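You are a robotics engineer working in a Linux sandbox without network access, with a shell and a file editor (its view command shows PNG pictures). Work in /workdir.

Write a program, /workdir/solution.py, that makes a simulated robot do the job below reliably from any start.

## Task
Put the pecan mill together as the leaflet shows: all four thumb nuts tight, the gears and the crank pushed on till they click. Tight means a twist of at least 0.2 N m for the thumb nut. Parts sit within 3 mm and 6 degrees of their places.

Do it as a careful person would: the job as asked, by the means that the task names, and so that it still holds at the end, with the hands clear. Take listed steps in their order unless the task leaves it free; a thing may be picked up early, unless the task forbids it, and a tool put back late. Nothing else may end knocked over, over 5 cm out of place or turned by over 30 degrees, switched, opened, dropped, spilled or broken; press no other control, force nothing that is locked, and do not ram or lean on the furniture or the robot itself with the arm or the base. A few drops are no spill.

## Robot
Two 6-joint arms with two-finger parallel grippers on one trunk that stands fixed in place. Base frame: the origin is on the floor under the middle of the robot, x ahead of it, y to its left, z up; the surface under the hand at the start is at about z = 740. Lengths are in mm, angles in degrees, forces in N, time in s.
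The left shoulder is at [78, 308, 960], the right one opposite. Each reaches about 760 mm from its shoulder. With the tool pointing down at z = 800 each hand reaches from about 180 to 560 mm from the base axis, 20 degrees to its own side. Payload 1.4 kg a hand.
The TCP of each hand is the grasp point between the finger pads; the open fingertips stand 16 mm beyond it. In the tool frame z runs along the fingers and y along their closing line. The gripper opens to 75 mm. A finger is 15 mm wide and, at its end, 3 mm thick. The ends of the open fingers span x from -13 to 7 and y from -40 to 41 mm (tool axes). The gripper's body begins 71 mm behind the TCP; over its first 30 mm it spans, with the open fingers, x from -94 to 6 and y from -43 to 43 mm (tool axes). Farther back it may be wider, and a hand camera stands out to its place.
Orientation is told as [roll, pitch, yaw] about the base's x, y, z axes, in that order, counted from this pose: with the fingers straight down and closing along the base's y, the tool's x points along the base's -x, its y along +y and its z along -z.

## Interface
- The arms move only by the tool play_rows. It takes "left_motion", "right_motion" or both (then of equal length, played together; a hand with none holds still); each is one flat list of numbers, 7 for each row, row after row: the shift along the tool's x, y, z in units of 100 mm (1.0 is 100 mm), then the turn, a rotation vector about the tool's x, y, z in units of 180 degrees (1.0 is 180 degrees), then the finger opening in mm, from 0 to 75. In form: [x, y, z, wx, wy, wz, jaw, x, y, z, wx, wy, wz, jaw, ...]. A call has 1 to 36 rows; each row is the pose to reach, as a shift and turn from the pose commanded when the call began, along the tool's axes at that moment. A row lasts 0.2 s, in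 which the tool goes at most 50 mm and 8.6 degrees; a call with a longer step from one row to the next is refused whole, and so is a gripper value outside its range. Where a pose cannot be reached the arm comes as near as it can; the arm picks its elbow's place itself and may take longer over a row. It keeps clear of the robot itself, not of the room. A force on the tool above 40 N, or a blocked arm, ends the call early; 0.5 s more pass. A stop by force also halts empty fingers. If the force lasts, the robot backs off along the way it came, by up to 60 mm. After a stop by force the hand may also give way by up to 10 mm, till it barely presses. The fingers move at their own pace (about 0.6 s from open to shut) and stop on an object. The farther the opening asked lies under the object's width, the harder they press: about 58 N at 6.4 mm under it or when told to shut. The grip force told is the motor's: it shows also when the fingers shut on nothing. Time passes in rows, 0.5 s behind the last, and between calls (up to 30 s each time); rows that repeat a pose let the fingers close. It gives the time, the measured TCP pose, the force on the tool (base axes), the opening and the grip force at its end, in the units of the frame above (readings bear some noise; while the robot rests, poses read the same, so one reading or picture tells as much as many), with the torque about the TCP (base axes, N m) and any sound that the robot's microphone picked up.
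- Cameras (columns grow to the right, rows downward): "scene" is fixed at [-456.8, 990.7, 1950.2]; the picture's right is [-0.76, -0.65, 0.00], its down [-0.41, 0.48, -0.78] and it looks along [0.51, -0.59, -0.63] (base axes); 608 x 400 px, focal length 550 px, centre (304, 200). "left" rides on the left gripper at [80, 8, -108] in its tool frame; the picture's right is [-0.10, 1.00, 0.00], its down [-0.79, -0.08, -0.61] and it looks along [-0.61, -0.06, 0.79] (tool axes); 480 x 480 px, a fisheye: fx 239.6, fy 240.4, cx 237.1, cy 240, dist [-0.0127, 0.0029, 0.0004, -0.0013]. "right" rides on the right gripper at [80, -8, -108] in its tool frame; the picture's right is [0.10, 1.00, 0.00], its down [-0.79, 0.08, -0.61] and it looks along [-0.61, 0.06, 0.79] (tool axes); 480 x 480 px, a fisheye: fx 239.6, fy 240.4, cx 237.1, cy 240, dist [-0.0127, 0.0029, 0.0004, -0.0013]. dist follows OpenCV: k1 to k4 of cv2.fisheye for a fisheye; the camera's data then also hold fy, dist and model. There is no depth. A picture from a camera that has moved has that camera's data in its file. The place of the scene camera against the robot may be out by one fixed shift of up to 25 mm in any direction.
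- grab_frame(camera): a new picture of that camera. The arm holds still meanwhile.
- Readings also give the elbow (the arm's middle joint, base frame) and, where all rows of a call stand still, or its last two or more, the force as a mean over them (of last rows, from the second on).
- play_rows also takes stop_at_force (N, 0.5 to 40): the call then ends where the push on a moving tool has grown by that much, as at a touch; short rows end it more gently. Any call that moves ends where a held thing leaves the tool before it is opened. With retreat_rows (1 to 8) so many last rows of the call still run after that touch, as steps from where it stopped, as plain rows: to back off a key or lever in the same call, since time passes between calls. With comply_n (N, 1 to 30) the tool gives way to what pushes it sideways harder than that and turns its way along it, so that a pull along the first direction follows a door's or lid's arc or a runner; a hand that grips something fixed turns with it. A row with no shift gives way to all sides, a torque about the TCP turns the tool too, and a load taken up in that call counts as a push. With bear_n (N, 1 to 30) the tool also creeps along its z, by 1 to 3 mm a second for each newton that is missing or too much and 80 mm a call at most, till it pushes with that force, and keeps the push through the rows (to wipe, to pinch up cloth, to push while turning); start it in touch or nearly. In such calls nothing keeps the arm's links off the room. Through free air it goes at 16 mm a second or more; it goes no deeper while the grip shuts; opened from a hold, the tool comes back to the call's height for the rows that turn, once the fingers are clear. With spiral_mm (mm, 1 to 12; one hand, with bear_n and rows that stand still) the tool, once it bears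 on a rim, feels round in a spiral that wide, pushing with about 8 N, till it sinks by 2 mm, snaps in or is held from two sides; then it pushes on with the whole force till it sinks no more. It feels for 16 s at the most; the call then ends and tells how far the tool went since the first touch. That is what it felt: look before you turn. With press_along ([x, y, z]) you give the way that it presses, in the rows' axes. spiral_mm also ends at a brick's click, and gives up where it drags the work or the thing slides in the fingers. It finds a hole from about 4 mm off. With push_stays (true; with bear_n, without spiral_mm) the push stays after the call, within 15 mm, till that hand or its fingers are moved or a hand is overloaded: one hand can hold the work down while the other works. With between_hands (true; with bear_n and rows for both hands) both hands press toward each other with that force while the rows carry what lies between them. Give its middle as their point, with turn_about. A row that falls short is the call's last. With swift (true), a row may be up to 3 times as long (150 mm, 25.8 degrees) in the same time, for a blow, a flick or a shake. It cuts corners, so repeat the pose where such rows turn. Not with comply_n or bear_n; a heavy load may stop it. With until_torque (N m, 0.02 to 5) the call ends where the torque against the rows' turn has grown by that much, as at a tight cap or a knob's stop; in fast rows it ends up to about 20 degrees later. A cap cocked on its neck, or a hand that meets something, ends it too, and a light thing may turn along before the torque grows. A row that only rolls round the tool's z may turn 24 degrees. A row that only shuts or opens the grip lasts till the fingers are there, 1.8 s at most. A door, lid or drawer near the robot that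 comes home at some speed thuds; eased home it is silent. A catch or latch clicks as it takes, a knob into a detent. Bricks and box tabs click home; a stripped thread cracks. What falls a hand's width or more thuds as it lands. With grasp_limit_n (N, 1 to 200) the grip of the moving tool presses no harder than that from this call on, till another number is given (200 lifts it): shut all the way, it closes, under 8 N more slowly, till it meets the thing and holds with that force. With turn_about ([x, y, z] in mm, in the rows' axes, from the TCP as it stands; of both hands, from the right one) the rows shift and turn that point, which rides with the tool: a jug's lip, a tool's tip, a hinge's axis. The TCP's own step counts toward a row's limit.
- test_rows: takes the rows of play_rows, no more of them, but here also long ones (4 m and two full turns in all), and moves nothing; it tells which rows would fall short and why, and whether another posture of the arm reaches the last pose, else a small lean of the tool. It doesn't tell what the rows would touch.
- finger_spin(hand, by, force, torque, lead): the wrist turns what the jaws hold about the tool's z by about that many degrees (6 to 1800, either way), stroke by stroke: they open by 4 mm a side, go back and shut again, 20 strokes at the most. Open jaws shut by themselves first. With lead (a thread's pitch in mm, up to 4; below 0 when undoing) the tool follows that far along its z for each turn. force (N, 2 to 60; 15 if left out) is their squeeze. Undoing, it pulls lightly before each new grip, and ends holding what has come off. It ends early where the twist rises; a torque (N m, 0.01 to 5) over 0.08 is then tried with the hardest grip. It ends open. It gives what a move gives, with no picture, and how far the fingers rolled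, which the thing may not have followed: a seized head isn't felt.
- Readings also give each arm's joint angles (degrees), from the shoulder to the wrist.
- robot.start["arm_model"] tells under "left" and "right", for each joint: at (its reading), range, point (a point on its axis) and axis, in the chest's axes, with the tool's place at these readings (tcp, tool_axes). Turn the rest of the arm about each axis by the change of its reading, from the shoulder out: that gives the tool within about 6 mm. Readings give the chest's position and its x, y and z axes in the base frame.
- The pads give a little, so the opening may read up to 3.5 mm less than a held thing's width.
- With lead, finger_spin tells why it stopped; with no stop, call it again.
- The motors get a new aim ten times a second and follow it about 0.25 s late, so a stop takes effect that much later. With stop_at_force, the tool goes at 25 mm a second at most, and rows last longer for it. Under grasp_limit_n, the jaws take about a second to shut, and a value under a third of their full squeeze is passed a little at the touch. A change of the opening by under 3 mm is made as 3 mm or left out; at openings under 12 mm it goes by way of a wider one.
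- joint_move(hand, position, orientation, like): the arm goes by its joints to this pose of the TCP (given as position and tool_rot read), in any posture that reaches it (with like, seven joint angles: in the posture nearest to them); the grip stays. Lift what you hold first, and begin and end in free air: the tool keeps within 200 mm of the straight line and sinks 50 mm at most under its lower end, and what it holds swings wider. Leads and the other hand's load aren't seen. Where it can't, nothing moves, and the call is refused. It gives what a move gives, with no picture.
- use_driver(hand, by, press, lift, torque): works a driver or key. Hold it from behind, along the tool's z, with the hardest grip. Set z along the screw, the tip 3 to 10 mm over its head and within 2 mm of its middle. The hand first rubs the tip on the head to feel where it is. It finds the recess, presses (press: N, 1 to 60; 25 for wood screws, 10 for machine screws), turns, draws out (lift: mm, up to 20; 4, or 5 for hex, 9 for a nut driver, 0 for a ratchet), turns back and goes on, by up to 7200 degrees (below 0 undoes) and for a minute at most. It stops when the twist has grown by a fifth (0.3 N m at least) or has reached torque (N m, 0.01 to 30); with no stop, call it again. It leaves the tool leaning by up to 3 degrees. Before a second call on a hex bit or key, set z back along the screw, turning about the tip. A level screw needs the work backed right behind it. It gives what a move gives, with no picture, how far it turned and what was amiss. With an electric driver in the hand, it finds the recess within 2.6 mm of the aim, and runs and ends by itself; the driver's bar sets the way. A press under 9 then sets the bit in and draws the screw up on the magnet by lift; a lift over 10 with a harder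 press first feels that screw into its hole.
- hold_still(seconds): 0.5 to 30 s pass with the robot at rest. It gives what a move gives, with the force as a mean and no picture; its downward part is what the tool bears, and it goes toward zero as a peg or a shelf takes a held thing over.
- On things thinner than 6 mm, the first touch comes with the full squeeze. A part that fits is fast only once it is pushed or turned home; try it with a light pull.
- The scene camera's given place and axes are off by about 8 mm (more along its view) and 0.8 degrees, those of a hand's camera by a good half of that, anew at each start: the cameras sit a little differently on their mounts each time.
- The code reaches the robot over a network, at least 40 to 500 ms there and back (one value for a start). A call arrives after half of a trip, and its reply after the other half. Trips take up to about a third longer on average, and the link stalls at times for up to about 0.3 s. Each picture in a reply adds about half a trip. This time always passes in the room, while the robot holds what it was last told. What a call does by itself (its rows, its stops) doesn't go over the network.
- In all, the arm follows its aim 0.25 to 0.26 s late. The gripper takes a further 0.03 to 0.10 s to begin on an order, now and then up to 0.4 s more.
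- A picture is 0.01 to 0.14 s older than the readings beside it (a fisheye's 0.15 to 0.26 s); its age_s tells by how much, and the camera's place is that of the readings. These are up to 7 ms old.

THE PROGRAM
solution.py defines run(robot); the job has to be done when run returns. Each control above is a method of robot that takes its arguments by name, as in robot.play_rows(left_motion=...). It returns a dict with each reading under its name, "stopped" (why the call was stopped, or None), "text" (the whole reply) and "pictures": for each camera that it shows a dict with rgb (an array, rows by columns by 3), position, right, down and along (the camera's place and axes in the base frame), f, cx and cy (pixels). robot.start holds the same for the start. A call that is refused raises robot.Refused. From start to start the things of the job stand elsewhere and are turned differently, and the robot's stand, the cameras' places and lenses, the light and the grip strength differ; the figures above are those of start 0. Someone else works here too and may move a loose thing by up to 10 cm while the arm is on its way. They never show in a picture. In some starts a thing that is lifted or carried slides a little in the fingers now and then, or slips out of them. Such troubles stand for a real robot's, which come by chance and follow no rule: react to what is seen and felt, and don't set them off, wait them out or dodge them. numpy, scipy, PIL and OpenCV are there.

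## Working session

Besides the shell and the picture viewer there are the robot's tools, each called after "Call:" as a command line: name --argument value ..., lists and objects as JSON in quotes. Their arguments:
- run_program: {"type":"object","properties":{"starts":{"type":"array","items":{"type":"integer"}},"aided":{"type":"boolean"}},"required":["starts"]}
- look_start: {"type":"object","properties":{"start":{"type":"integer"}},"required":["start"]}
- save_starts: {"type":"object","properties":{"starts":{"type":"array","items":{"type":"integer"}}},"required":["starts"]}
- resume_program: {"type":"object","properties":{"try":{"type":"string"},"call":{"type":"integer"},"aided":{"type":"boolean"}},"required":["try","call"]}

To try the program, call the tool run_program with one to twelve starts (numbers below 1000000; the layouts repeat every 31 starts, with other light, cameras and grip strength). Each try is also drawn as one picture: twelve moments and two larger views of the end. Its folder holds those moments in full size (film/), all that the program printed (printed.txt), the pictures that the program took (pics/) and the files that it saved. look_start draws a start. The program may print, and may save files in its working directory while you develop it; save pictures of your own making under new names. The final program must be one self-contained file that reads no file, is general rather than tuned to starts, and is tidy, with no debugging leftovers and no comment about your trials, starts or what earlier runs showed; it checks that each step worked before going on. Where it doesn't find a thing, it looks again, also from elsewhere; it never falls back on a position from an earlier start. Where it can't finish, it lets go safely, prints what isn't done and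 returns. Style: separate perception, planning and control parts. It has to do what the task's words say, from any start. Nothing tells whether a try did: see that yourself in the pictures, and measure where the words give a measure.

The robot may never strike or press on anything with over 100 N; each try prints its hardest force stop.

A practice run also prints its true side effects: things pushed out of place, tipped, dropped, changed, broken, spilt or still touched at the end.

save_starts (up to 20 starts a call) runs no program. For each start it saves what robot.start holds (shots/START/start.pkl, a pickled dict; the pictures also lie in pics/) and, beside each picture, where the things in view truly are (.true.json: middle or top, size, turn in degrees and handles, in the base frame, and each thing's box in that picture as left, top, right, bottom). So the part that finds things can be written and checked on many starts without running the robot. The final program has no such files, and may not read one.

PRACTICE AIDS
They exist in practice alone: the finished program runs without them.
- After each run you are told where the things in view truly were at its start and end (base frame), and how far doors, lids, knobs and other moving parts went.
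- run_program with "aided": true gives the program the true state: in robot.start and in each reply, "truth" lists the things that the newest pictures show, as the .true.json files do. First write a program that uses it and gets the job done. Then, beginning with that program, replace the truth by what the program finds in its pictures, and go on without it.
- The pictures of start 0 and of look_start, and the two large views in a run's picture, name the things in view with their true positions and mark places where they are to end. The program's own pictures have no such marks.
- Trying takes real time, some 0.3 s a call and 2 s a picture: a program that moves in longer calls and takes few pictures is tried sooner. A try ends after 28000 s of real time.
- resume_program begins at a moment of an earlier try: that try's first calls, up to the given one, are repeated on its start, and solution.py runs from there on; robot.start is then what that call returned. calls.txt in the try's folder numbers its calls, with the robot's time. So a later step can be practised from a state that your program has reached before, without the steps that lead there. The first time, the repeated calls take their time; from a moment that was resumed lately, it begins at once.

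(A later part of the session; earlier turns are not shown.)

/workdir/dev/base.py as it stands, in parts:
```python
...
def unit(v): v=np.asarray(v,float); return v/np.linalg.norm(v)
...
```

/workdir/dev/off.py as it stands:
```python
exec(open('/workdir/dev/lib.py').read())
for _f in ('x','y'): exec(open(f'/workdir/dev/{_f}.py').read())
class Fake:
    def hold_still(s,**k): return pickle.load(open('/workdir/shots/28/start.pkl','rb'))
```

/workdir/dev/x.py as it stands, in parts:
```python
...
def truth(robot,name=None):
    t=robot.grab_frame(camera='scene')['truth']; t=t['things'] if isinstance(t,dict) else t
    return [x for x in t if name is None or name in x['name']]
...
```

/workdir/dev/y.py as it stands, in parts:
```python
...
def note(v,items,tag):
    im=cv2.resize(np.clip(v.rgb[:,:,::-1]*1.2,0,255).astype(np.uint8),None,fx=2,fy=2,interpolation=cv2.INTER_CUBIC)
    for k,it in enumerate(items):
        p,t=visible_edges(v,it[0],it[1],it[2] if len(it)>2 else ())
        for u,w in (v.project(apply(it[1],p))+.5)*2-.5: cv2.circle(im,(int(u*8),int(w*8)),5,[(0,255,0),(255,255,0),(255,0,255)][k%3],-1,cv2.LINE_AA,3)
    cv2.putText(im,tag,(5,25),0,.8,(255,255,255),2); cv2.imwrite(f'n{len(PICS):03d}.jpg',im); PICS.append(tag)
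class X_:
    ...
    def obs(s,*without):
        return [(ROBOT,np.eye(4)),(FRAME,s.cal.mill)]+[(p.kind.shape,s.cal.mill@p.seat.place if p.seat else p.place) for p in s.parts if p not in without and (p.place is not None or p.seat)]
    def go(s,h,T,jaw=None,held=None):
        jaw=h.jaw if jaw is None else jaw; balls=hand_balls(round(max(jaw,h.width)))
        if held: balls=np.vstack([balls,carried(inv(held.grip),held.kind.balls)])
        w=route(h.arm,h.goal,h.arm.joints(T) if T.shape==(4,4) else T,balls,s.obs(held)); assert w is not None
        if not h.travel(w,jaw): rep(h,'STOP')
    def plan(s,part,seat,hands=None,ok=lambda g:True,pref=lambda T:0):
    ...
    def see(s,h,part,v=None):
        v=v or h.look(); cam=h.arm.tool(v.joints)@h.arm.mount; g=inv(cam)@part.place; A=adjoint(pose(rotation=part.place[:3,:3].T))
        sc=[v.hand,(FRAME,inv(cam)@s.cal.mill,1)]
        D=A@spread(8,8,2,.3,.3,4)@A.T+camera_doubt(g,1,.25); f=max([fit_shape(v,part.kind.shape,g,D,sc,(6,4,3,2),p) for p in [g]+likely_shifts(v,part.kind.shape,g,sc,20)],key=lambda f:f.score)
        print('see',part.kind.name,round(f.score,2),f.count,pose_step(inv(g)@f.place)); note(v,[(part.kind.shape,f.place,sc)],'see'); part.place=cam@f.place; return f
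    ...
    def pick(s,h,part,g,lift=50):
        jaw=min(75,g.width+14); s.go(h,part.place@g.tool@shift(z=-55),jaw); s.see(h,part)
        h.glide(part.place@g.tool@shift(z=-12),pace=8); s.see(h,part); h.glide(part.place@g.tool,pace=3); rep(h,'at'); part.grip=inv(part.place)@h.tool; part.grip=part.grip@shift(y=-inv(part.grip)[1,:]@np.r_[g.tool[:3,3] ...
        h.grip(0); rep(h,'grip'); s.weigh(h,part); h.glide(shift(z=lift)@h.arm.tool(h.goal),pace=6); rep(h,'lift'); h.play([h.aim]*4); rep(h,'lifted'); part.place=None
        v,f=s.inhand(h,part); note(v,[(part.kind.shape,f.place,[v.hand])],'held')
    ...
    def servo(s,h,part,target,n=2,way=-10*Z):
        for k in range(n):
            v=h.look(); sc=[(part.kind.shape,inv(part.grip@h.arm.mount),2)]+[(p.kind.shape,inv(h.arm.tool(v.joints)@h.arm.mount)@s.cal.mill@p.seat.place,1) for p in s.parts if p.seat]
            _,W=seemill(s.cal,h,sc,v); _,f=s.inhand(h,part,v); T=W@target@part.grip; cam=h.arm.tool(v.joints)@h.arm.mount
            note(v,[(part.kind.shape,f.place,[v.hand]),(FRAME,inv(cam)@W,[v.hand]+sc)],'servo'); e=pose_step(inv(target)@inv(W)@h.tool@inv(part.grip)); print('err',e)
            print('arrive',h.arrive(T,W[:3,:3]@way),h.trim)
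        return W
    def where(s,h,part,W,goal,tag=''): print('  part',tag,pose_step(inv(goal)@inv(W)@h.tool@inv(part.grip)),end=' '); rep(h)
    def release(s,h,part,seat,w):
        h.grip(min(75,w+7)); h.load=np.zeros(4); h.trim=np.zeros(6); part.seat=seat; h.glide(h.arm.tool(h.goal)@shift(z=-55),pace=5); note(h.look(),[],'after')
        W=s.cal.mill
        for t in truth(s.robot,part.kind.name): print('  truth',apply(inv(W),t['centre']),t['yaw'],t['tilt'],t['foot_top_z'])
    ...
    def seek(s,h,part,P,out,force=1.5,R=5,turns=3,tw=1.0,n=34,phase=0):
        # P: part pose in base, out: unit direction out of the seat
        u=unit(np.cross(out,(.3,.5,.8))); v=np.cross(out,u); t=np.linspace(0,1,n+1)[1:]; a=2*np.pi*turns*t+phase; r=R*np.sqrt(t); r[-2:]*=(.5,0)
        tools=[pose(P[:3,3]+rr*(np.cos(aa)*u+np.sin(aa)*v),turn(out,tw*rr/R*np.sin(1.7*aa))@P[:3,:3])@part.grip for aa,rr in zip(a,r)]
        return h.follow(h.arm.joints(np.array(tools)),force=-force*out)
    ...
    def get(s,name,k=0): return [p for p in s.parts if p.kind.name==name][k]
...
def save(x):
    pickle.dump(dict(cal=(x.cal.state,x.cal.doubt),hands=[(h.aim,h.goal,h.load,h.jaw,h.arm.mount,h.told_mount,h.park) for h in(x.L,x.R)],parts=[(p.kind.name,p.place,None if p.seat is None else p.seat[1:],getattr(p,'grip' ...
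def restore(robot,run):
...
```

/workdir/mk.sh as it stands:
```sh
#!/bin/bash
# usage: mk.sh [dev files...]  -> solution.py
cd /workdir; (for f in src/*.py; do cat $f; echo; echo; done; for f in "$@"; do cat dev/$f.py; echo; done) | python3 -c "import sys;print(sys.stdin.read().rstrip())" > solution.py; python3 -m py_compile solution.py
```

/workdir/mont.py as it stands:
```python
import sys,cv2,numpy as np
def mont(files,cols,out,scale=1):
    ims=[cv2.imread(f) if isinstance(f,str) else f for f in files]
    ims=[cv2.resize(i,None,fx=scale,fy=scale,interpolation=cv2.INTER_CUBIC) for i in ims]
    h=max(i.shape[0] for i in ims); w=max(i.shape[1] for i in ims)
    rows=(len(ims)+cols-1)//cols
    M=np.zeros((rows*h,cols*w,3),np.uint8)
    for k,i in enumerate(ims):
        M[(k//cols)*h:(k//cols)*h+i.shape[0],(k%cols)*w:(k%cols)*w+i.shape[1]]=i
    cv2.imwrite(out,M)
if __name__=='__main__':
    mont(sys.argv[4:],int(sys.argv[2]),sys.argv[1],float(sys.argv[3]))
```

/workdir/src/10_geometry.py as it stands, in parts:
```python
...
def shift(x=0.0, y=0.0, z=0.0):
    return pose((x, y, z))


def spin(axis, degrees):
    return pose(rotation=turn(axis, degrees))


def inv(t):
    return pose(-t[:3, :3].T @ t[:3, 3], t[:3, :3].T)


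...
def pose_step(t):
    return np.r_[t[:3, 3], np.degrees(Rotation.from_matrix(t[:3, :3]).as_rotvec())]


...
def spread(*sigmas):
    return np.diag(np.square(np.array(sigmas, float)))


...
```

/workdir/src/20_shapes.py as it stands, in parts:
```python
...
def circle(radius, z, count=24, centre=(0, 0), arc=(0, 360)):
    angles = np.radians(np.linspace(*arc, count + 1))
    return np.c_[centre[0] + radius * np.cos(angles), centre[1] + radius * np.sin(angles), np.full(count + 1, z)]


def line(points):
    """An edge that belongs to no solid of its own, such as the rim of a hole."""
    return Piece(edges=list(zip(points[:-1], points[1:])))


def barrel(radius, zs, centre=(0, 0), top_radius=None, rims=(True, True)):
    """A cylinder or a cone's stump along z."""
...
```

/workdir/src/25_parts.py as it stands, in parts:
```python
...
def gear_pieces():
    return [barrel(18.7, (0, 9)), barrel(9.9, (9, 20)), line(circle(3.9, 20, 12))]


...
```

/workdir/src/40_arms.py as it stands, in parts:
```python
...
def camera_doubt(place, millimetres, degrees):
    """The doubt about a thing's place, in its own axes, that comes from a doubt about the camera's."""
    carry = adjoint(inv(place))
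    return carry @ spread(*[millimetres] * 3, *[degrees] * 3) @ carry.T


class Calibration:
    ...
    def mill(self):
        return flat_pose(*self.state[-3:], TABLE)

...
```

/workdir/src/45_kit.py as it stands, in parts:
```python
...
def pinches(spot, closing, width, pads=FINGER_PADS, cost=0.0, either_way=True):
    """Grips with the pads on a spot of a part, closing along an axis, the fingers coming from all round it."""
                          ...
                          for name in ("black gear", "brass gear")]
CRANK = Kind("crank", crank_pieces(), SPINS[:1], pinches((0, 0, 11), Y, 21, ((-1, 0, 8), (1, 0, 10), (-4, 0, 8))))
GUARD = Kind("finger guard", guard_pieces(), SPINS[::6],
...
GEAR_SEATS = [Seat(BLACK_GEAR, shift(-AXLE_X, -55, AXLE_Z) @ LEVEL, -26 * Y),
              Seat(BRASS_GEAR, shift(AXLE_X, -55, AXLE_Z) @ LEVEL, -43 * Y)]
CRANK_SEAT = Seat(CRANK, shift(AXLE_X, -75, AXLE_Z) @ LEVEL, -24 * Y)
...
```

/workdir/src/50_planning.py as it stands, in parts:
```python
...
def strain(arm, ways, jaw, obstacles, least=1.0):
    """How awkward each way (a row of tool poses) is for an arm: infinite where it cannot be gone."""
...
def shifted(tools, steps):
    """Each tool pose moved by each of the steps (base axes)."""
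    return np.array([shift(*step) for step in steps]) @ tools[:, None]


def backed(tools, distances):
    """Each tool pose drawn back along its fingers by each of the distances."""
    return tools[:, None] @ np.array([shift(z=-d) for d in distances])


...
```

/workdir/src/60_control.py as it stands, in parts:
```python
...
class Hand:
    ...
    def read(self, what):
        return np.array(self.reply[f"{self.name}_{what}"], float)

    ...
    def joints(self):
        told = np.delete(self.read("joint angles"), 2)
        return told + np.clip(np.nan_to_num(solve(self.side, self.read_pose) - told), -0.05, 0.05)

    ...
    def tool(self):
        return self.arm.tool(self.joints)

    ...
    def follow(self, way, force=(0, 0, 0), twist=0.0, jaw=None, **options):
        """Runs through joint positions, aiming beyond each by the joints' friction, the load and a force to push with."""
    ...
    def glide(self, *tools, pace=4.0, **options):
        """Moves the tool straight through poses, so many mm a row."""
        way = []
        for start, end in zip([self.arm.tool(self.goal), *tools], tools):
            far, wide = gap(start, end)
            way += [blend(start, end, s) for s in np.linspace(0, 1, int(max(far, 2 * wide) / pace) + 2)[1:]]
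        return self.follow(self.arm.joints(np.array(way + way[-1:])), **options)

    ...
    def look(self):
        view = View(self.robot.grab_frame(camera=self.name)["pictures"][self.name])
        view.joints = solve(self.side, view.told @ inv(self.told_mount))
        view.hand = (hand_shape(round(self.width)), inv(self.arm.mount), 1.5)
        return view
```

```bash
cd /workdir && cat > dev/e12.py <<'EOF'
def run(robot):
    x=restore(robot,'019')
    def tr(name): print('     ',[(t['name'],t['centre'],t['yaw'],t['tilt']) for t in truth(robot) if name in t['name'] or 'frame' in t['name'] or 'roller' in t['name']])
    try:
      for name,seat in (('black gear',GEAR_SEATS[0]),('brass gear',GEAR_SEATS[1])):
        p=x.get(name); h,g,goal=x.plan(p,seat); o=x.L if h is x.R else x.R; x.go(o,o.park); x.pick(h,p,g); hover=shift(*seat.lead)@goal
        x.go(h,x.cal.mill@shift(*12*unit(seat.lead))@hover@p.grip,held=p); W=x.servo(h,p,hover,way=-10*unit(seat.lead)); x.where(h,p,W,goal,'hover')
        out=W[:3,:3]@unit(seat.lead); L=np.linalg.norm(seat.lead); dep=lambda:pose_step(inv(goal)@inv(W)@h.tool@inv(p.grip))[2]
        h.glide(shift(*out*(L-10))@W@goal@p.grip,pace=2); x.where(h,p,W,goal,'touch')
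        for k in range(3):
            d=dep(); x.seek(h,p,shift(*out*d)@W@goal,out,2,4+k,tw=2,phase=2*k); x.where(h,p,W,goal,'seek'); note(h.look(),[],'seek')
            if dep()<L-12: break
        tr(name)
        for F in (3,6,9,12,15,18,21,24):
            d=dep(); h.follow([h.arm.joints(shift(*out*max(0,d-6))@W@goal@p.grip)]*6,force=-F*out); x.where(h,p,W,goal,F); tr(name)
            if 'click' in h.reply['text']: break
        note(h.look(),[],'in'); h.glide(h.tool); x.release(h,p,seat,g.width)
    finally: save(x)
EOF
./mk.sh x y e12
```

```text
(no output)
```

Call:
resume_program --try "019" --call 251 --aided true

```text
refused: try: one of 013_start28, 013_start14, 014_start28, 015_start28, 016_start28, 017_start28, 018_start28, 019_start28, 020_start28, 021_start28, 022_start28, 023_start28
```

Call:
resume_program --try "019_start28" --call 251 --aided true

```text
start 28: the program ran to its end; ended at 700 s after 89 calls; force stops 0; side effects: none; picture: runs/024_start28/film.png
truly, at the start (base frame, mm): mill frame middle [454.0, 3.0, 824.0], turned -91.0 degrees; catch box middle [273.0, 127.0, 762.0], turned 6.0 degrees; white bearing middle [465.0, 313.0, 752.0], turned -129.0 degrees; blue bearing middle [269.0, 410.0, 757.0], turned 76.0 degrees; white bearing middle [280.0, 265.0, 758.0], turned -90.0 degrees; blue bearing middle [607.0, -29.0, 757.0], turned 135.0 degrees; black roller middle [471.0, 215.0, 769.0], turned -90.0 degrees; silver roller middle [463.0, 147.0, 769.0], turned -90.0 degrees; hopper middle [455.0, -232.0, 770.0], turned -91.0 degrees; finger guard middle [237.0, -489.0, 762.0], turned 124.0 degrees; hopper lid middle [390.0, -427.0, 758.0], turned 43.0 degrees; black gear middle [254.0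, -117.0, 750.0], turned 52.0 degrees; brass gear middle [236.0, -236.0, 750.0], turned 139.0 degrees; crank middle [263.0, -364.0, 751.0], turned 158.0 degrees; thumb nut middle [352.0, 1.0, 748.0], turned 179.0 degrees; thumb nut middle [271.0, -6.0, 748.0], turned -37.0 degrees
truly, at the end (base frame, mm): mill frame middle [456.0, 4.0, 824.0], turned -91.0 degrees; catch box middle [273.0, 127.0, 762.0], turned 6.0 degrees; blue bearing middle [417.0, 5.0, 872.0], turned -91.0 degrees; white bearing middle [417.0, 5.0, 842.0], turned -91.0 degrees; blue bearing middle [607.0, -29.0, 757.0], turned 135.0 degrees; black roller middle [451.0, 24.0, 854.0], turned -92.0 degrees; silver roller middle [445.0, -16.0, 854.0], turned -92.0 degrees; hopper middle [461.0, 3.0, 920.0], turned -91.0 degrees; finger guard middle [237.0, -489.0, 762.0], turned 124.0 degrees; hopper lid middle [390.0, -427.0, 758.0], turned 43.0 degrees; black gear middle [254.0, -117.0, 750.0], turned 52.0 degrees; brass gear middle [397.0, -14.0, 854.0], turned 79.0 degrees; crank middle [263.0, -364.0, 751.0], turned 158.0 degrees; thumb nut middle [352.0, 1.0, 748.0], turned 179.0 degrees; thumb nut middle [271.0, -6.0, 748.0], turned -37.0 degrees; thumb nut middle [351.0, -171.0, 748.0], turned -65.0 degrees
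er', [443.0, -17.0, 855.0], -91.0, 89), ('brass gear', [393.0, -16.0, 856.0], -149.0, 89)]
  part 9 [ 0.73 -0.72  8.36 -0.38 -0.19  0.01]  right 681.4 off [-3.64  0.62 -0.67] dq [-2.61  0.17 -2.55 -4.97  2.35 -0.54] F [-12.0, -1.4, -0.7] [ 0.01  0.   -0.02] w 19.9 57.8
      [('mill frame', [454.0, 3.0, 824.0], -91.0, 0), ('black roller', [450.0, 23.0, 854.0], -91.0, 90), ('silver roller', [443.0, -17.0, 855.0], -92.0, 90), ('brass gear', [394.0, -15.0, 855.0], -134.0, 88)]
  part 12 [ 1.3  -1.47  6.97 -0.78 -0.15  0.49]  right 683.6 off [-4.59  1.28 -1.27] dq [-3.41 -0.1  -3.06 -6.37  3.04  0.17] F [-17.14, -1.12, -0.03] [ 0.05 -0.04 -0.03] w 19.9 58.1 heard: snap
      [('mill frame', [454.0, 3.0, 825.0], -91.0, 0), ('black roller', [450.0, 24.0, 854.0], -91.0, 90), ('silver roller', [443.0, -16.0, 855.0], -92.0, 90), ('brass gear', [395.0, -15.0, 855.0], -109.0, 89)]
  part 15 [ 1.42 -1.26  6.33 -0.62 -0.18  0.38]  right 685.7 off [-5.34  1.12 -1.38] dq [-4.12 -0.16 -3.5  -7.56  3.59  0.74] F [-19.93, -2.86, 1.45] [0.06 0.01 0.05] w 19.9 58.0
      [('mill frame', [454.0, 3.0, 825.0], -91.0, 0), ('black roller', [451.0, 24.0, 855.0], -92.0, 90), ('silver roller', [444.0, -16.0, 855.0], -92.0, 90), ('brass gear', [395.0, -14.0, 855.0], -104.0, 89)]
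  part 18 [-1.24 -1.09  3.41 -0.46  0.25  0.62]  right 687.9 off [-3.1   1.    1.15] dq [-4.57 -0.26 -3.63 -9.01  4.02  0.62] F [-22.44, -3.57, 2.79] [0.02 0.17 0.21] w 19.9 58.8
      [('mill frame', [456.0, 3.0, 826.0], -91.0, 1), ('black roller', [453.0, 24.0, 856.0], -91.0, 89), ('silver roller', [446.0, -16.0, 856.0], -92.0, 89), ('brass gear', [397.0, -14.0, 857.0], -113.0, 89)]
  part 21 [-10.36  -2.14  -7.34   0.8    1.84  -1.76]  right 690.0 off [7.18 2.2  9.81] dq [-4.12 -0.37 -3.31 -7.38  4.54  1.5 ] F [-19.02, -1.09, 1.88] [-0.01  0.12  0.28] w 19.9 58.0
      [('mill frame', [464.0, 4.0, 831.0], -91.0, 5), ('black roller', [463.0, 24.0, 861.0], -91.0, 85), ('silver roller', [456.0, -16.0, 861.0], -94.0, 85), ('brass gear', [408.0, -13.0, 866.0], -174.0, 85)]
  part 24 [-18.31  -2.   -15.83   1.91   3.48  -4.11]  right 692.1 off [15.54  2.2  17.26] dq [-3.41 -0.49 -2.69 -6.04  5.04  1.5 ] F [-14.99, -0.51, 1.29] [0.   0.14 0.29] w 20.1 58.5
      [('mill frame', [470.0, 3.0, 835.0], -91.0, 9), ('black roller', [472.0, 24.0, 865.0], -91.0, 81), ('silver roller', [464.0, -16.0, 866.0], -94.0, 81), ('brass gear', [416.0, -13.0, 873.0], 170.0, 81)]
  truth [ 18.36 -63.71 114.  ] 79.0 90 [835.0, 874.0]
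```

```bash
cd /workdir && cut -c1-260 runs/024_start28/printed.txt; ls runs/024_start28
```

```text
plan black gear 1.94 right 20 z [-0.21  0.27 -0.94] -> [ 0.94  0.08 -0.33]
see black gear 0.53 119 [ 1.52 -1.71 12.42  0.58  0.08  0.  ]
see black gear 0.64 113 [ 1.01  2.79  4.43 -0.23 -0.07 -0.04]
at right 555.4 off [-1.71 -1.82 -1.35] dq [ 0.47  0.58  0.   -0.28 -0.43  0.52] F [ 0.3 -1.  -0.1] [-0.01  0.01  0.03] w 33.6 0.1
grip right 556.7 off [-2.2  -1.16 -1.19] dq [ 0.27  0.58  0.08 -0.38 -0.46  0.55] F [0.1, -0.24, 0.96] [-0.04  0.03 -0.01] w 0.0 44.1
lift right 559.4 off [-0.07 -0.72 -0.78] dq [ 0.15 -0.92 -0.47  0.48 -0.12  0.4 ] F [-0.8  0.5 -0.7] [-0.01  0.    0.  ] w 0.0 45.2
lifted right 560.8 off [ 0.22 -0.63 -0.49] dq [ 0.17 -0.84 -0.47  0.51 -0.09  0.38] F [0.2, -0.23, -0.86] [ 0.   -0.03  0.03] w 0.0 44.5
inhand 0.22 94 [-0.57  0.02 -0.87 -1.09 -2.14 -0.38]
mill right 0.58 447 [-2.87  2.65  6.9   1.05  1.07 -0.  ]
inhand 0.17 90 [-1.4  -0.91 -0.3   3.48  1.11 -0.06]
err [ 0.17  5.82 13.65 -1.11 -2.97 -0.03]
arrive 0.6962547241680119 [-0.07  0.01 -0.41  0.23 -0.08 -0.06]
mill right 0.59 420 [ 1.31  2.48  2.31  0.54  0.22 -0.2 ]
inhand 0.2 93 [ 0.04 -0.52 -0.39  2.48  0.09 -0.03]
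err [ 3.06  0.07  1.44 -0.75 -2.37 -0.88]
arrive 0.5716638157575046 [-0.07  0.01 -0.41  0.23 -0.08 -0.06]
  part hover [ 0.12  0.59 26.45  0.07 -0.07  0.18]  right 580.3 off [-0.43  0.11 -0.55] dq [-0.35  0.59 -0.83 -0.51 -0.44 -0.46] F [-1.3 -0.3  0.5] [-0.03  0.02 -0.02] w 0.0 44.7
  part touch [-0.1   0.8  16.94 -0.01 -0.21  0.41]  right 582.4 off [-0.92 -0.15 -0.78] dq [-0.42  0.58 -0.98 -0.26 -0.5  -0.13] F [-0.5 -1.4  1.6] [-0.02  0.   -0.01] w 0.0 45.0
  part seek [-2.35 -5.62 10.14 -1.07  1.03 -0.61]  right 589.9 off [ 6.59 -1.98  5.14] dq [-0.04 -0.76 -0.08  0.18  0.52  0.17] F [ 0.2  0.9 -1.3] [ 0.05  0.04 -0.03] w 0.0 44.6
      [('mill frame', [454.0, 3.0, 824.0], -91.0, 0), ('black roller', [450.0, 24.0, 854.0], -92.0, 90), ('silver roller', [441.0, -17.0, 854.0], -92.0, 90), ('black gear', [254.0, -117.0, 750.0], 52.0, 0)]
  part 3 [-1.5  -8.54 -3.97 -1.48  1.36 -1.47]  right 592.3 off [ 7.84 -1.08  7.85] dq [-0.24  0.71 -0.94  0.09 -0.25 -0.25] F [-1.13, -1.17, 0.45] [-0.01  0.   -0.02] w 0.0 44.6
      [('mill frame', [454.0, 3.0, 824.0], -91.0, 0), ('black roller', [450.0, 24.0, 854.0], -92.0, 90), ('silver roller', [441.0, -17.0, 854.0], -92.0, 90), ('black gear', [254.0, -117.0, 750.0], 52.0, 0)]
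  part 6 [ -1.82 -13.   -10.89  -1.91   2.07  -1.86]  right 594.4 off [10.52 -1.13 12.12] dq [-0.33  0.83 -0.74 -0.77  0.2  -0.49] F [-0.77, -0.81, 0.44] [ 0.02  0.02 -0.02] w 0.0 44.6
      [('mill frame', [454.0, 3.0, 824.0], -91.0, 0), ('black roller', [450.0, 24.0, 854.0], -92.0, 90), ('silver roller', [441.0, -17.0, 854.0], -92.0, 90), ('black gear', [254.0, -117.0, 750.0], 52.0, 0)]
  part 9 [ -4.27 -16.22 -14.55  -2.66   2.73  -2.3 ]  right 596.5 off [14.06 -3.33 15.  ] dq [-0.61  0.76 -0.44 -0.81  0.77 -0.04] F [-1.51, 0.66, 0.53] [-0.04  0.05 -0.01] w 0.0 44.9
      [('mill frame', [454.0, 3.0, 824.0], -91.0, 0), ('black roller', [450.0, 24.0, 854.0], -91.0, 90), ('silver roller', [441.0, -17.0, 854.0], -91.0, 90), ('black gear', [254.0, -117.0, 750.0], 52.0, 0)]
  part 12 [ -4.89 -15.92 -15.31  -2.74   3.04  -2.64]  right 598.7 off [14.8  -3.85 14.65] dq [-1.2   0.51 -0.84 -1.86  1.66  0.58] F [-4.79, 0.58, 0.42] [-0.05  0.01  0.01] w 0.0 44.6
      [('mill frame', [454.0, 3.0, 824.0], -91.0, 0), ('black roller', [450.0, 24.0, 854.0], -91.0, 90), ('silver roller', [441.0, -17.0, 854.0], -91.0, 90), ('black gear', [254.0, -117.0, 750.0], 52.0, 0)]
  part 15 [ -5.36 -16.29 -16.05  -2.81   3.19  -2.67]  right 600.8 off [15.53 -4.25 15.  ] dq [-1.8   0.38 -1.14 -3.1   2.59 -0.25] F [-6.78, 0.43, -0.41] [-0.01  0.02 -0.01] w 0.0 44.3
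      [('mill frame', [454.0, 3.0, 824.0], -91.0, 0), ('black roller', [450.0, 24.0, 854.0], -91.0, 90), ('silver roller', [441.0, -17.0, 854.0], -91.0, 90), ('black gear', [254.0, -117.0, 750.0], 52.0, 0)]
  part 18 [ -5.35 -16.58 -16.42  -2.88   3.32  -2.76]  right 602.9 off [15.89 -4.2  15.25] dq [-2.48  0.23 -1.44 -4.34  3.49 -0.28] F [-9.92, 0.56, -0.35] [-0.02 -0.03  0.  ] w 0.0 44.6
      [('mill frame', [454.0, 3.0, 824.0], -91.0, 0), ('black roller', [450.0, 24.0, 854.0], -91.0, 90), ('silver roller', [441.0, -17.0, 854.0], -91.0, 90), ('black gear', [254.0, -117.0, 750.0], 52.0, 0)]
  part 21 [ -5.94 -16.87 -17.28  -3.01   3.48  -2.76]  right 605.1 off [16.74 -4.72 15.49] dq [-3.07  0.04 -1.78 -5.4   4.38 -0.11] F [-13.4, 0.57, 0.29] [ 0.01  0.03 -0.01] w 0.0 44.4
      [('mill frame', [454.0, 3.0, 825.0], -91.0, 0), ('black roller', [450.0, 24.0, 854.0], -91.0, 90), ('silver roller', [441.0, -17.0, 854.0], -91.0, 90), ('black gear', [254.0, -117.0, 750.0], 52.0, 0)]
  part 24 [ -6.47 -17.25 -17.99  -3.08   3.68  -2.89]  right 607.2 off [17.43 -5.17 15.84] dq [-3.67 -0.07 -2.11 -6.63  5.3  -0.15] F [-13.34, 1.12, -1.31] [-0.02  0.    0.02] w 0.0 44.9
      [('mill frame', [454.0, 3.0, 825.0], -91.0, 0), ('black roller', [450.0, 24.0, 855.0], -91.0, 90), ('silver roller', [441.0, -17.0, 855.0], -91.0, 90), ('black gear', [254.0, -117.0, 750.0], 52.0, 0)]
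  truth [ 121.55 -206.32   10.  ] 52.0 0 [740.0, 760.0]
plan brass gear 2.16 right 20 z [-0.26  0.22 -0.94] -> [ 0.94 -0.   -0.34]
see brass gear 0.51 120 [ 0.26 -0.23  5.79  0.07  0.15  0.  ]
see brass gear 0.64 111 [-1.08 -0.95 -0.81 -0.22  1.07  0.2 ]
at right 629.6 off [-2.47 -0.9  -2.1 ] dq [ 0.42  0.22  0.13 -0.17  0.34  0.44] F [1.1 0.9 0.4] [ 0.01 -0.04  0.01] w 34.0 0.0
grip right 630.9 off [-3.46 -0.6  -1.52] dq [ 0.38  0.24  0.13 -0.45  0.4   0.46] F [1.16, -0.69, 1.53] [0.02 0.03 0.02] w 19.9 58.2
lift right 633.5 off [-1.16  0.01 -0.35] dq [ 0.26 -0.53 -0.93  1.32 -0.32  0.  ] F [ 0.4 -0.8 -1.9] [ 0.02 -0.02 -0.01] w 19.9 58.5
lifted right 635.0 off [-1.16  0.01 -0.35] dq [ 0.26 -0.53 -0.93  1.32 -0.32  0.  ] F [0.1, -0.25, -1.81] [ 0.01 -0.01  0.  ] w 19.9 57.7
inhand 0.51 92 [-0.06  0.04 -1.77 -0.58  0.35 -0.18]
mill right 0.61 404 [-0.19  1.66  1.84  0.51  0.4  -0.08]
inhand 0.59 94 [-1.84  0.29  3.24  3.17 -2.73  1.61]
err [ 5.53  2.47 20.53 -3.9  -3.16  1.97]
arrive 0.5689259141286819 [-0.11 -0.18 -0.31 -0.07  0.07  0.03]
mill right 0.59 417 [ 0.98  0.99  0.84  0.24  0.22 -0.36]
inhand 0.6 98 [-2.03  0.18  3.04  0.69  1.17  0.44]
err [ 0.39 -0.11  3.87 -1.14  1.36  0.23]
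arrive 0.6408032315865066 [-0.11 -0.18 -0.31 -0.07  0.07  0.03]
  part hover [-0.17 -0.55 44.16 -0.02  0.06  0.1 ]  right 657.4 off [-1.16  0.56  0.15] dq [-0.58  0.27 -0.85 -1.46 -0.05 -0.58] F [-1.3 -0.5  0.1] [0.   0.03 0.  ] w 19.9 58.0
  part touch [ 0.9  -0.6  34.72 -0.28 -0.16  0.12]  right 659.5 off [-1.7   0.53 -0.85] dq [-0.56  0.28 -1.05 -1.35  0.25 -0.48] F [-0.5 -0.7 -0.9] [-0.02  0.05  0.  ] w 19.9 58.2
  part seek [-1.79  0.57 31.86  0.03  0.04 -0.47]  right 667.0 off [ 2.84 -0.62  1.79] dq [-0.2  -0.93 -0.4  -1.41  2.14  0.01] F [-0.7  1.3 -2.8] [-0.02  0.06  0.02] w 19.9 57.9
  part seek [-0.51 -0.76 28.4   0.63  0.3  -0.65]  right 674.8 off [3.45 0.9  0.43] dq [-0.38 -1.68 -0.59 -0.84  0.55  0.12] F [-0.2 -0.4 -2.5] [0.03 0.02 0.03] w 19.9 58.3
      [('mill frame', [454.0, 3.0, 824.0], -91.0, 0), ('black roller', [450.0, 23.0, 854.0], -90.0, 90), ('silver roller', [443.0, -18.0, 855.0], -91.0, 89), ('brass gear', [376.0, -17.0, 857.0], -63.0, 91)]
  part 3 [-0.41  0.24 20.39  0.36  0.05 -0.67]  right 677.1 off [ 2.01 -0.18  0.41] dq [-0.61  0.11 -1.18 -2.34  1.11 -0.82] F [-1.73, -0.48, -1.68] [0.03 0.07 0.  ] w 19.9 57.5
      [('mill frame', [454.0, 3.0, 824.0], -91.0, 0), ('black roller', [450.0, 23.0, 854.0], -90.0, 90), ('silver roller', [443.0, -18.0, 855.0], -90.0, 89), ('brass gear', [383.0, -17.0, 856.0], -75.0, 90)]
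  part 6 [-0.61 -0.5  10.71  0.04  0.17 -0.91]  right 679.3 off [3.67 0.42 0.57] dq [-0.97 -0.15 -1.69 -2.63  2.3  -0.14] F [-3.37, -0.28, -1.83] [-0.03  0.06  0.06] w 19.9 58.1
      [('mill frame', [454.0, 3.0, 824.0], -91.0, 0), ('black roller', [450.0, 23.0, 854.0], -91.0, 90), ('silver roller', [443.0, -17.0, 855.0], -91.0, 89), ('brass gear', [393.0, -16.0, 856.0], -149.0, 89)]
  part 9 [ 0.73 -0.72  8.36 -0.38 -0.19  0.01]  right 681.4 off [-3.64  0.62 -0.67] dq [-2.61  0.17 -2.55 -4.97  2.35 -0.54] F [-12.0, -1.4, -0.7] [ 0.01  0.   -0.02] w 19.9 57.8
      [('mill frame', [454.0, 3.0, 824.0], -91.0, 0), ('black roller', [450.0, 23.0, 854.0], -91.0, 90), ('silver roller', [443.0, -17.0, 855.0], -92.0, 90), ('brass gear', [394.0, -15.0, 855.0], -134.0, 88)]
  part 12 [ 1.3  -1.47  6.97 -0.78 -0.15  0.49]  right 683.6 off [-4.59  1.28 -1.27] dq [-3.41 -0.1  -3.06 -6.37  3.04  0.17] F [-17.14, -1.12, -0.03] [ 0.05 -0.04 -0.03] w 19.9 58.1 heard: snap
      [('mill frame', [454.0, 3.0, 825.0], -91.0, 0), ('black roller', [450.0, 24.0, 854.0], -91.0, 90), ('silver roller', [443.0, -16.0, 855.0], -92.0, 90), ('brass gear', [395.0, -15.0, 855.0], -109.0, 89)]
  part 15 [ 1.42 -1.26  6.33 -0.62 -0.18  0.38]  right 685.7 off [-5.34  1.12 -1.38] dq [-4.12 -0.16 -3.5  -7.56  3.59  0.74] F [-19.93, -2.86, 1.45] [0.06 0.01 0.05] w 19.9 58.0
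      [('mill frame', [454.0, 3.0, 825.0], -91.0, 0), ('black roller', [451.0, 24.0, 855.0], -92.0, 90), ('silver roller', [444.0, -16.0, 855.0], -92.0, 90), ('brass gear', [395.0, -14.0, 855.0], -104.0, 89)]
  part 18 [-1.24 -1.09  3.41 -0.46  0.25  0.62]  right 687.9 off [-3.1   1.    1.15] dq [-4.57 -0.26 -3.63 -9.01  4.02  0.62] F [-22.44, -3.57, 2.79] [0.02 0.17 0.21] w 19.9 58.8
      [('mill frame', [456.0, 3.0, 826.0], -91.0, 1), ('black roller', [453.0, 24.0, 856.0], -91.0, 89), ('silver roller', [446.0, -16.0, 856.0], -92.0, 89), ('brass gear', [397.0, -14.0, 857.0], -113.0, 89)]
  part 21 [-10.36  -2.14  -7.34   0.8    1.84  -1.76]  right 690.0 off [7.18 2.2  9.81] dq [-4.12 -0.37 -3.31 -7.38  4.54  1.5 ] F [-19.02, -1.09, 1.88] [-0.01  0.12  0.28] w 19.9 58.0
      [('mill frame', [464.0, 4.0, 831.0], -91.0, 5), ('black roller', [463.0, 24.0, 861.0], -91.0, 85), ('silver roller', [456.0, -16.0, 861.0], -94.0, 85), ('brass gear', [408.0, -13.0, 866.0], -174.0, 85)]
  part 24 [-18.31  -2.   -15.83   1.91   3.48  -4.11]  right 692.1 off [15.54  2.2  17.26] dq [-3.41 -0.49 -2.69 -6.04  5.04  1.5 ] F [-14.99, -0.51, 1.29] [0.   0.14 0.29] w 20.1 58.5
      [('mill frame', [470.0, 3.0, 835.0], -91.0, 9), ('black roller', [472.0, 24.0, 865.0], -91.0, 81), ('silver roller', [464.0, -16.0, 866.0], -94.0, 81), ('brass gear', [416.0, -13.0, 873.0], 170.0, 81)]
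  truth [ 18.36 -63.71 114.  ] 79.0 90 [835.0, 874.0]
calls.txt
film
film.png
n000.jpg
n001.jpg
n002.jpg
n003.jpg
n004.jpg
n005.jpg
n006.jpg
n007.jpg
n008.jpg
n009.jpg
n010.jpg
n011.jpg
n012.jpg
n013.jpg
n014.jpg
n015.jpg
n016.jpg
pics
printed.txt
solution.py
state.pkl
```

```bash
cd /workdir && python3 mont.py v/a.jpg 3 0.6 runs/024_start28/n000.jpg runs/024_start28/n001.jpg runs/024_start28/n002.jpg runs/024_start28/n008.jpg runs/024_start28/n009.jpg runs/024_start28/n012.jpg
```

```text
(no output)
```

View /workdir/v/a.jpg

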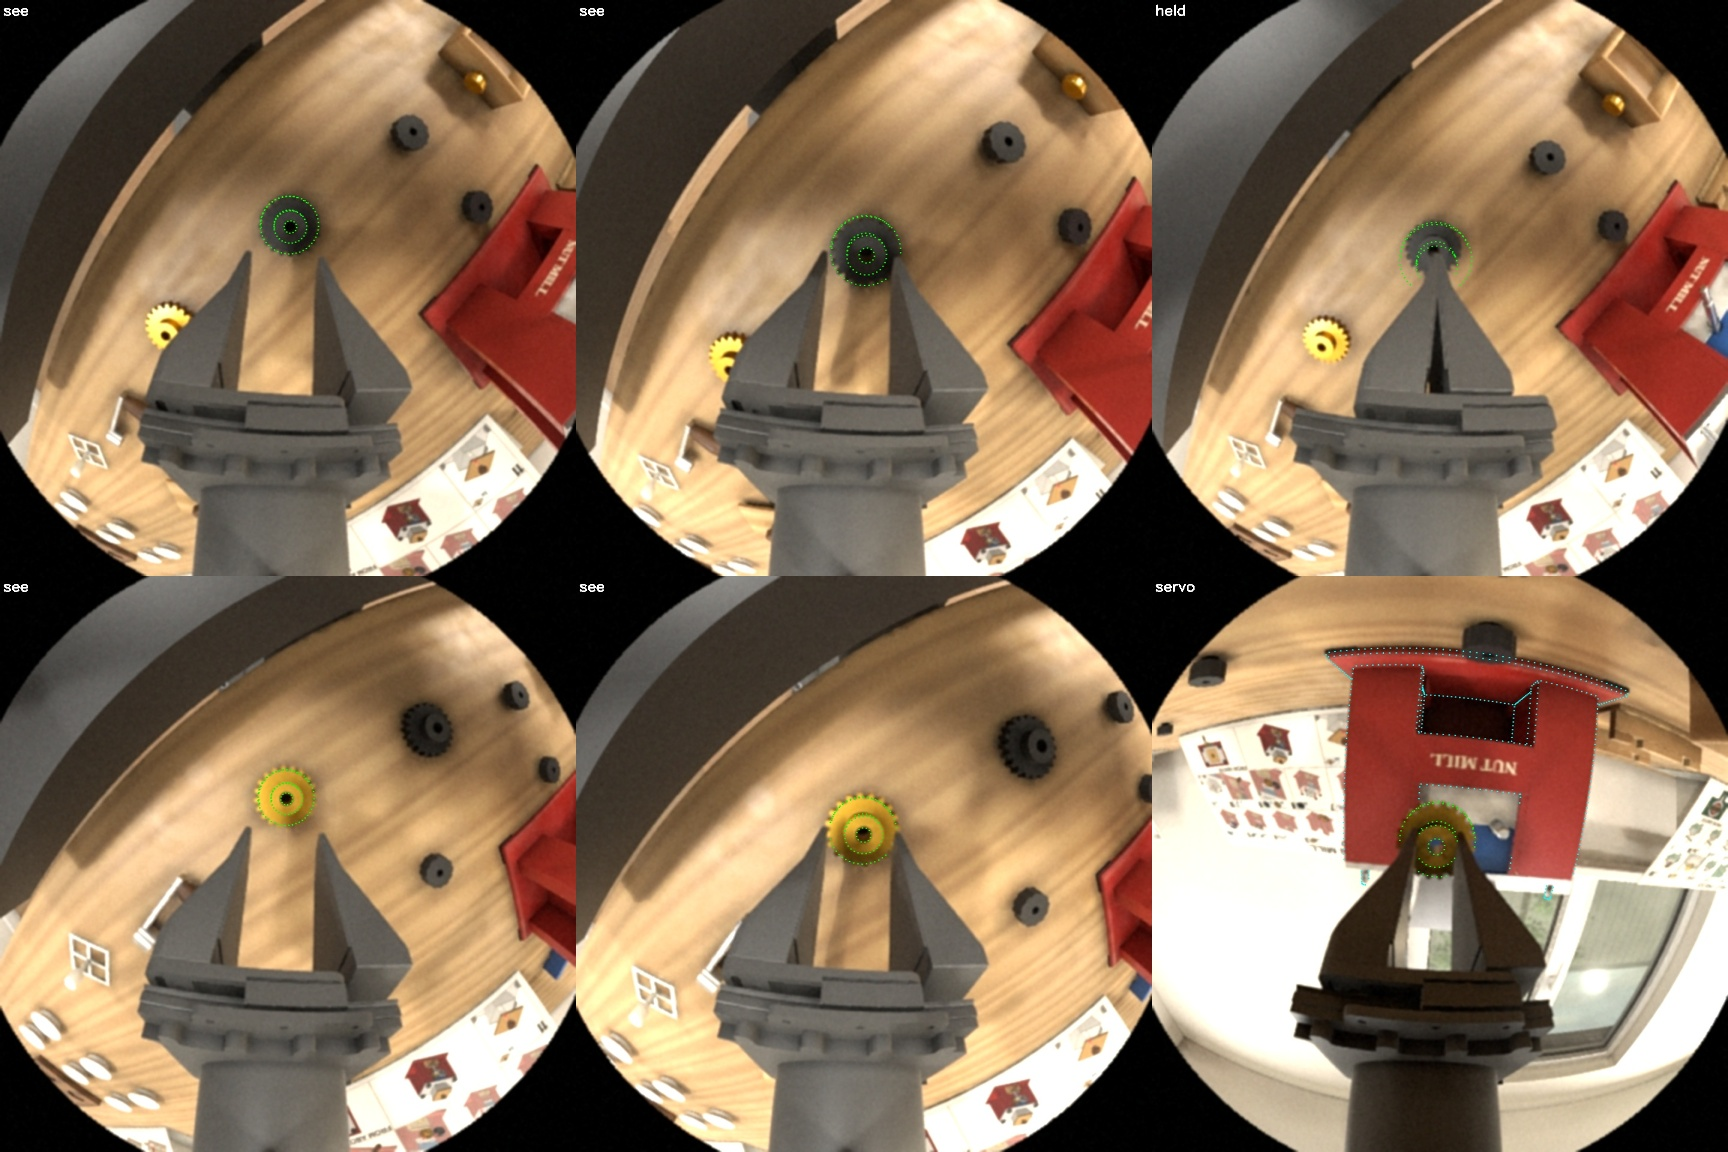

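```bash
cd /workdir && ls runs/024_start28/pics | tr '\n' ' '; cat runs/024_start28/pics/$(ls runs/024_start28/pics | grep json | head -1)
```

```text
301_scene.json 301_scene.png 306_right.json 306_right.png 308_right.json 308_right.png 313_right.json 313_right.png 316_right.json 316_right.png 319_right.json 319_right.png 323_right.json 323_right.png 324_scene.json 324_scene.png 326_scene.json 326_scene.png 328_scene.json 328_scene.png 330_scene.json 330_scene.png 332_scene.json 332_scene.png 334_scene.json 334_scene.png 336_scene.json 336_scene.png 338_scene.json 338_scene.png 340_scene.json 340_scene.png 341_right.json 341_right.png 345_right.json 345_right.png 346_scene.json 346_scene.png 349_right.json 349_right.png 351_right.json 351_right.png 356_right.json 356_right.png 358_right.json 358_right.png 363_right.json 363_right.png 367_right.json 367_right.png 369_right.json 369_right.png 370_scene.json 370_scene.png 372_scene.json 372_scene.png 374_scene.json 374_scene.png 376_scene.json 376_scene.png 378_scene.json 378_scene.png 380_scene.json 380_scene.png 382_scene.json 382_scene.png 384_scene.json 384_scene.png 386_scene.json 386_scene.png 387_right.json 387_right.png 391_right.json 391_right.png 392_scene.json 392_scene.png {"position": [93.4, -769.5, 1521.5], "right": [0.9162, -0.4008, 0.0], "down": [-0.2979, -0.6811, -0.6689], "along": [0.2681, 0.6128, -0.7434], "f": 442.1, "cx": 304.0, "cy": 200.0, "age_s": 0.084}
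```

```bash
cd /workdir && python3 - <<'EOF'
import cv2,numpy as np
from mont import mont
d='runs/024_start28/pics/'
ims=[]
for n,(cx,cy) in (('306_right',(241,190)),('308_right',(241,210)),('349_right',(238,186)),('351_right',(238,214)),('356_right',(238,225)),('387_right',(238,225))):
    im=cv2.imread(d+n+'.png')[cy-45:cy+45,cx-45:cx+45]; im=(255*(im/255.)**.6).astype(np.uint8); ims.append(cv2.resize(im,None,fx=5.5,fy=5.5,interpolation=cv2.INTER_CUBIC))
mont(ims,3,'v/a.jpg')
EOF
```

```text
(no output)
```

View /workdir/v/a.jpg

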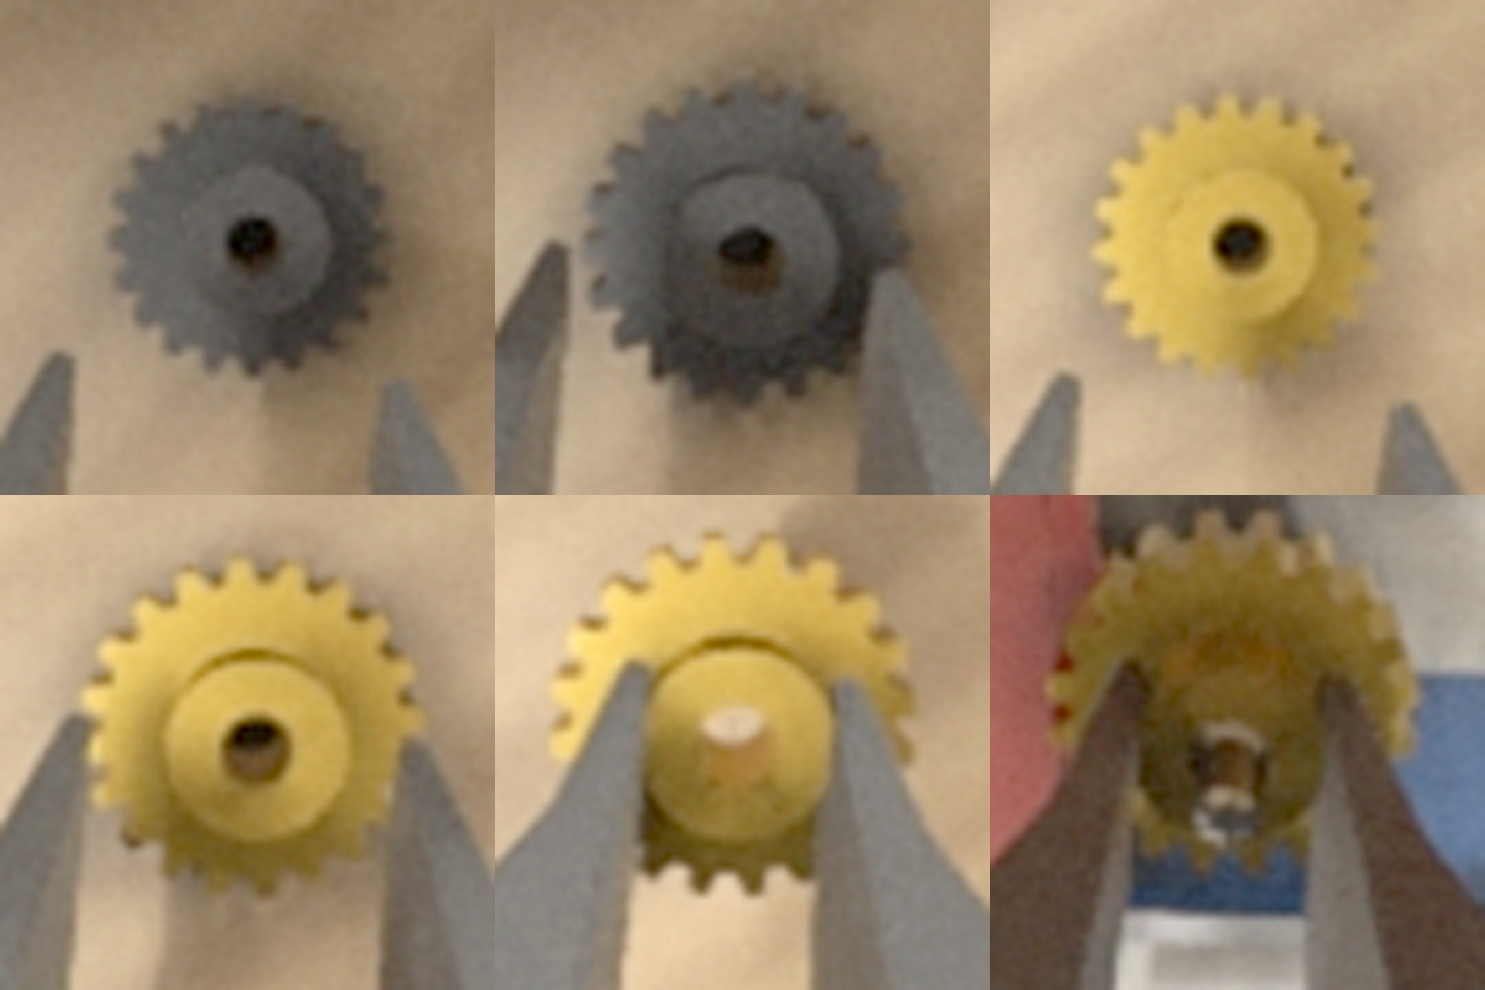

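```bash
cd /workdir && python3 - <<'EOF'
import re
p='src/25_parts.py'; s=open(p).read()
s=s.replace("return [barrel(18.7, (0, 9)), barrel(9.9, (9, 20)), line(circle(3.9, 20, 12))]","return [barrel(18.5, (0, 9)), barrel(9.9, (9, 20)), line(circle(3.9, 20, 12)), line(circle(21, 9, 40))]")
open(p,'w').write(s)
p='src/45_kit.py'; s=open(p).read()
s=s.replace("pinches((0, 0, 11), Y, 21, ((-1, 0, 8), (1, 0, 10), (-4, 0, 8))))","pinches((0, -59, 32), Y, 20, ((-3, 0, 6), (-3, 0, 9))))")
open(p,'w').write(s)
p='dev/y.py'; s=open(p).read()
s=s.replace("D=A@spread(8,8,2,.3,.3,4)@A.T+camera_doubt(g,1,.25)","D=A@spread(8,8,.2,.3,.3,4)@A.T+camera_doubt(g,.1,.25)")
open(p,'w').write(s)
EOF
tail -2 runs/024_start28/calls.txt
cat > dev/t7.py <<'EOF'
exec(open('/workdir/dev/off.py').read())
x=restore(Fake(),'024'); p=x.get('crank')
x.plan(p,CRANK_SEAT)
for a in range(0,360,30):
    seat=CRANK_SEAT._replace(place=CRANK_SEAT.place@spin(Z,a))
    import builtins
    S=SPINS; SPINS=SPINS[:1]
    try: print(a,(seat.place[:3,:3]@-Y).round(1),end=' '); x.plan(p,seat)
    except AssertionError: print()
    SPINS=S
EOF
python3 dev/t7.py
```

```text
339 699.8 s grab_frame
340 700.1 s grab_frameTraceback (most recent call last):
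  File "/workdir/dev/t7.py", line 3, in <module>
    x.plan(p,CRANK_SEAT)
    ~~~~~~^^^^^^^^^^^^^^
  File "<string>", line 38, in plan
AssertionError: crank
```

```bash
cd /workdir && cat > dev/t7.py <<'EOF'
exec(open('/workdir/dev/off.py').read())
x=restore(Fake(),'024'); p=x.get('crank'); k=CRANK; obs=x.obs(p); W=x.cal.mill; print(p.place,len(k.grips)); seat=CRANK_SEAT
tools=np.array([g.tool for g in k.grips]); P=p.place@tools
for h in (x.R,x.L):
  a=strain(h.arm,np.concatenate([backed(P,(0,15,35,55)),shifted(P,[40*Z])],1),34,obs)
  Q=(W@seat.place@SPINS[None]@tools[:,None]).reshape(-1,4,4)
  b=strain(h.arm,np.concatenate([shifted(Q,[W[:3,:3]@seat.lead*f for f in (0,.15,.3,.6,1)]),backed(Q,(20,50))],1),25,obs).reshape(len(tools),-1)
  for i,g in enumerate(k.grips):
    if np.isfinite(a[i]) or np.isfinite(b[i]).any(): print(h.name,g.tool[:3,2],g.tool[:3,0],round(a[i],1),15*np.flatnonzero(np.isfinite(b[i])))
EOF
python3 dev/t7.py | awk 'NR%2==0' | cut -c1-170 | head -70
```

```text
 [   0.     -0.93    0.37 -399.78]
 [   0.      0.      0.      1.  ]] 104
right [ 0.98  0.   -0.17] [-0.17  0.   -0.98] inf [195]
right [ 0.94  0.   -0.34] [-0.34  0.   -0.94] inf [195 210]
right [ 0.87  0.   -0.5 ] [-0.5   0.   -0.87] inf [195 210 225 300]
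right [ 0.77  0.   -0.64] [-0.64  0.   -0.77] inf [195 210 225 240]
right [ 0.64  0.   -0.77] [-0.77  0.   -0.64] inf [210 225 240]
right [-0.64  0.   -0.77] [-0.77  0.    0.64] inf [120 135]
right [-0.77  0.   -0.64] [-0.64  0.    0.77] inf [ 45  60  75  90 105 120]
right [-0.87  0.   -0.5 ] [-0.5   0.    0.87] inf [ 30  45  60  75  90 105 120]
right [-0.94  0.   -0.34] [-0.34  0.    0.94] inf [ 30  45  60  75  90 105]
right [-0.98  0.   -0.17] [-0.17  0.    0.98] inf [30]
right [ 0.17 -0.   -0.98] [ 0.98 -0.    0.17] inf [210 225 240 255]
right [ 0.64 -0.   -0.77] [ 0.77 -0.    0.64] inf [210 225 240]
right [ 0.77 -0.   -0.64] [ 0.64 -0.    0.77] inf [195 210 225 240 255 270 285 300]
right [ 0.87 -0.   -0.5 ] [ 0.5  -0.    0.87] inf [195 210 225 240 255 270 285]
right [ 0.94 -0.   -0.34] [ 0.34 -0.    0.94] inf [195 210 225 240 255 270 285]
right [ 0.98 -0.   -0.17] [ 0.17 -0.    0.98] inf [195 210]
right [ 1. -0. -0.] [ 0. -0.  1.] 1.1 []
right [ 0.94 -0.    0.34] [-0.34  0.    0.94] 1.2 []
left [-0.64  0.   -0.77] [-0.77  0.    0.64] inf [120 135 150]
left [-0.77  0.   -0.64] [-0.64  0.    0.77] inf [ 75  90 105 120 135 150 165]
left [-0.87  0.   -0.5 ] [-0.5   0.    0.87] inf [ 75  90 105 120 135 150 165]
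left [-0.94  0.   -0.34] [-0.34  0.    0.94] inf [ 90 105 120 135 165]
left [-0.94  0.   -0.34] [ 0.34 -0.   -0.94] inf [150 165]
left [-0.87  0.   -0.5 ] [ 0.5  -0.   -0.87] inf [135 150 165]
left [-0.77  0.   -0.64] [ 0.64 -0.   -0.77] inf [135 150 165]
left [-0.64  0.   -0.77] [ 0.77 -0.   -0.64] inf [135 150]
left [ 0.17 -0.   -0.98] [ 0.98 -0.    0.17] inf [210 225 240 255]
left [ 0.64 -0.   -0.77] [ 0.77 -0.    0.64] inf [225 240]
left [ 0.77 -0.   -0.64] [ 0.64 -0.    0.77] inf [240 255 270 285 300 315]
left [ 0.87 -0.   -0.5 ] [ 0.5  -0.    0.87] inf [240 255 270 285 300 315 330]
left [ 0.94 -0.   -0.34] [ 0.34 -0.    0.94] inf [255 270 285 300]
```

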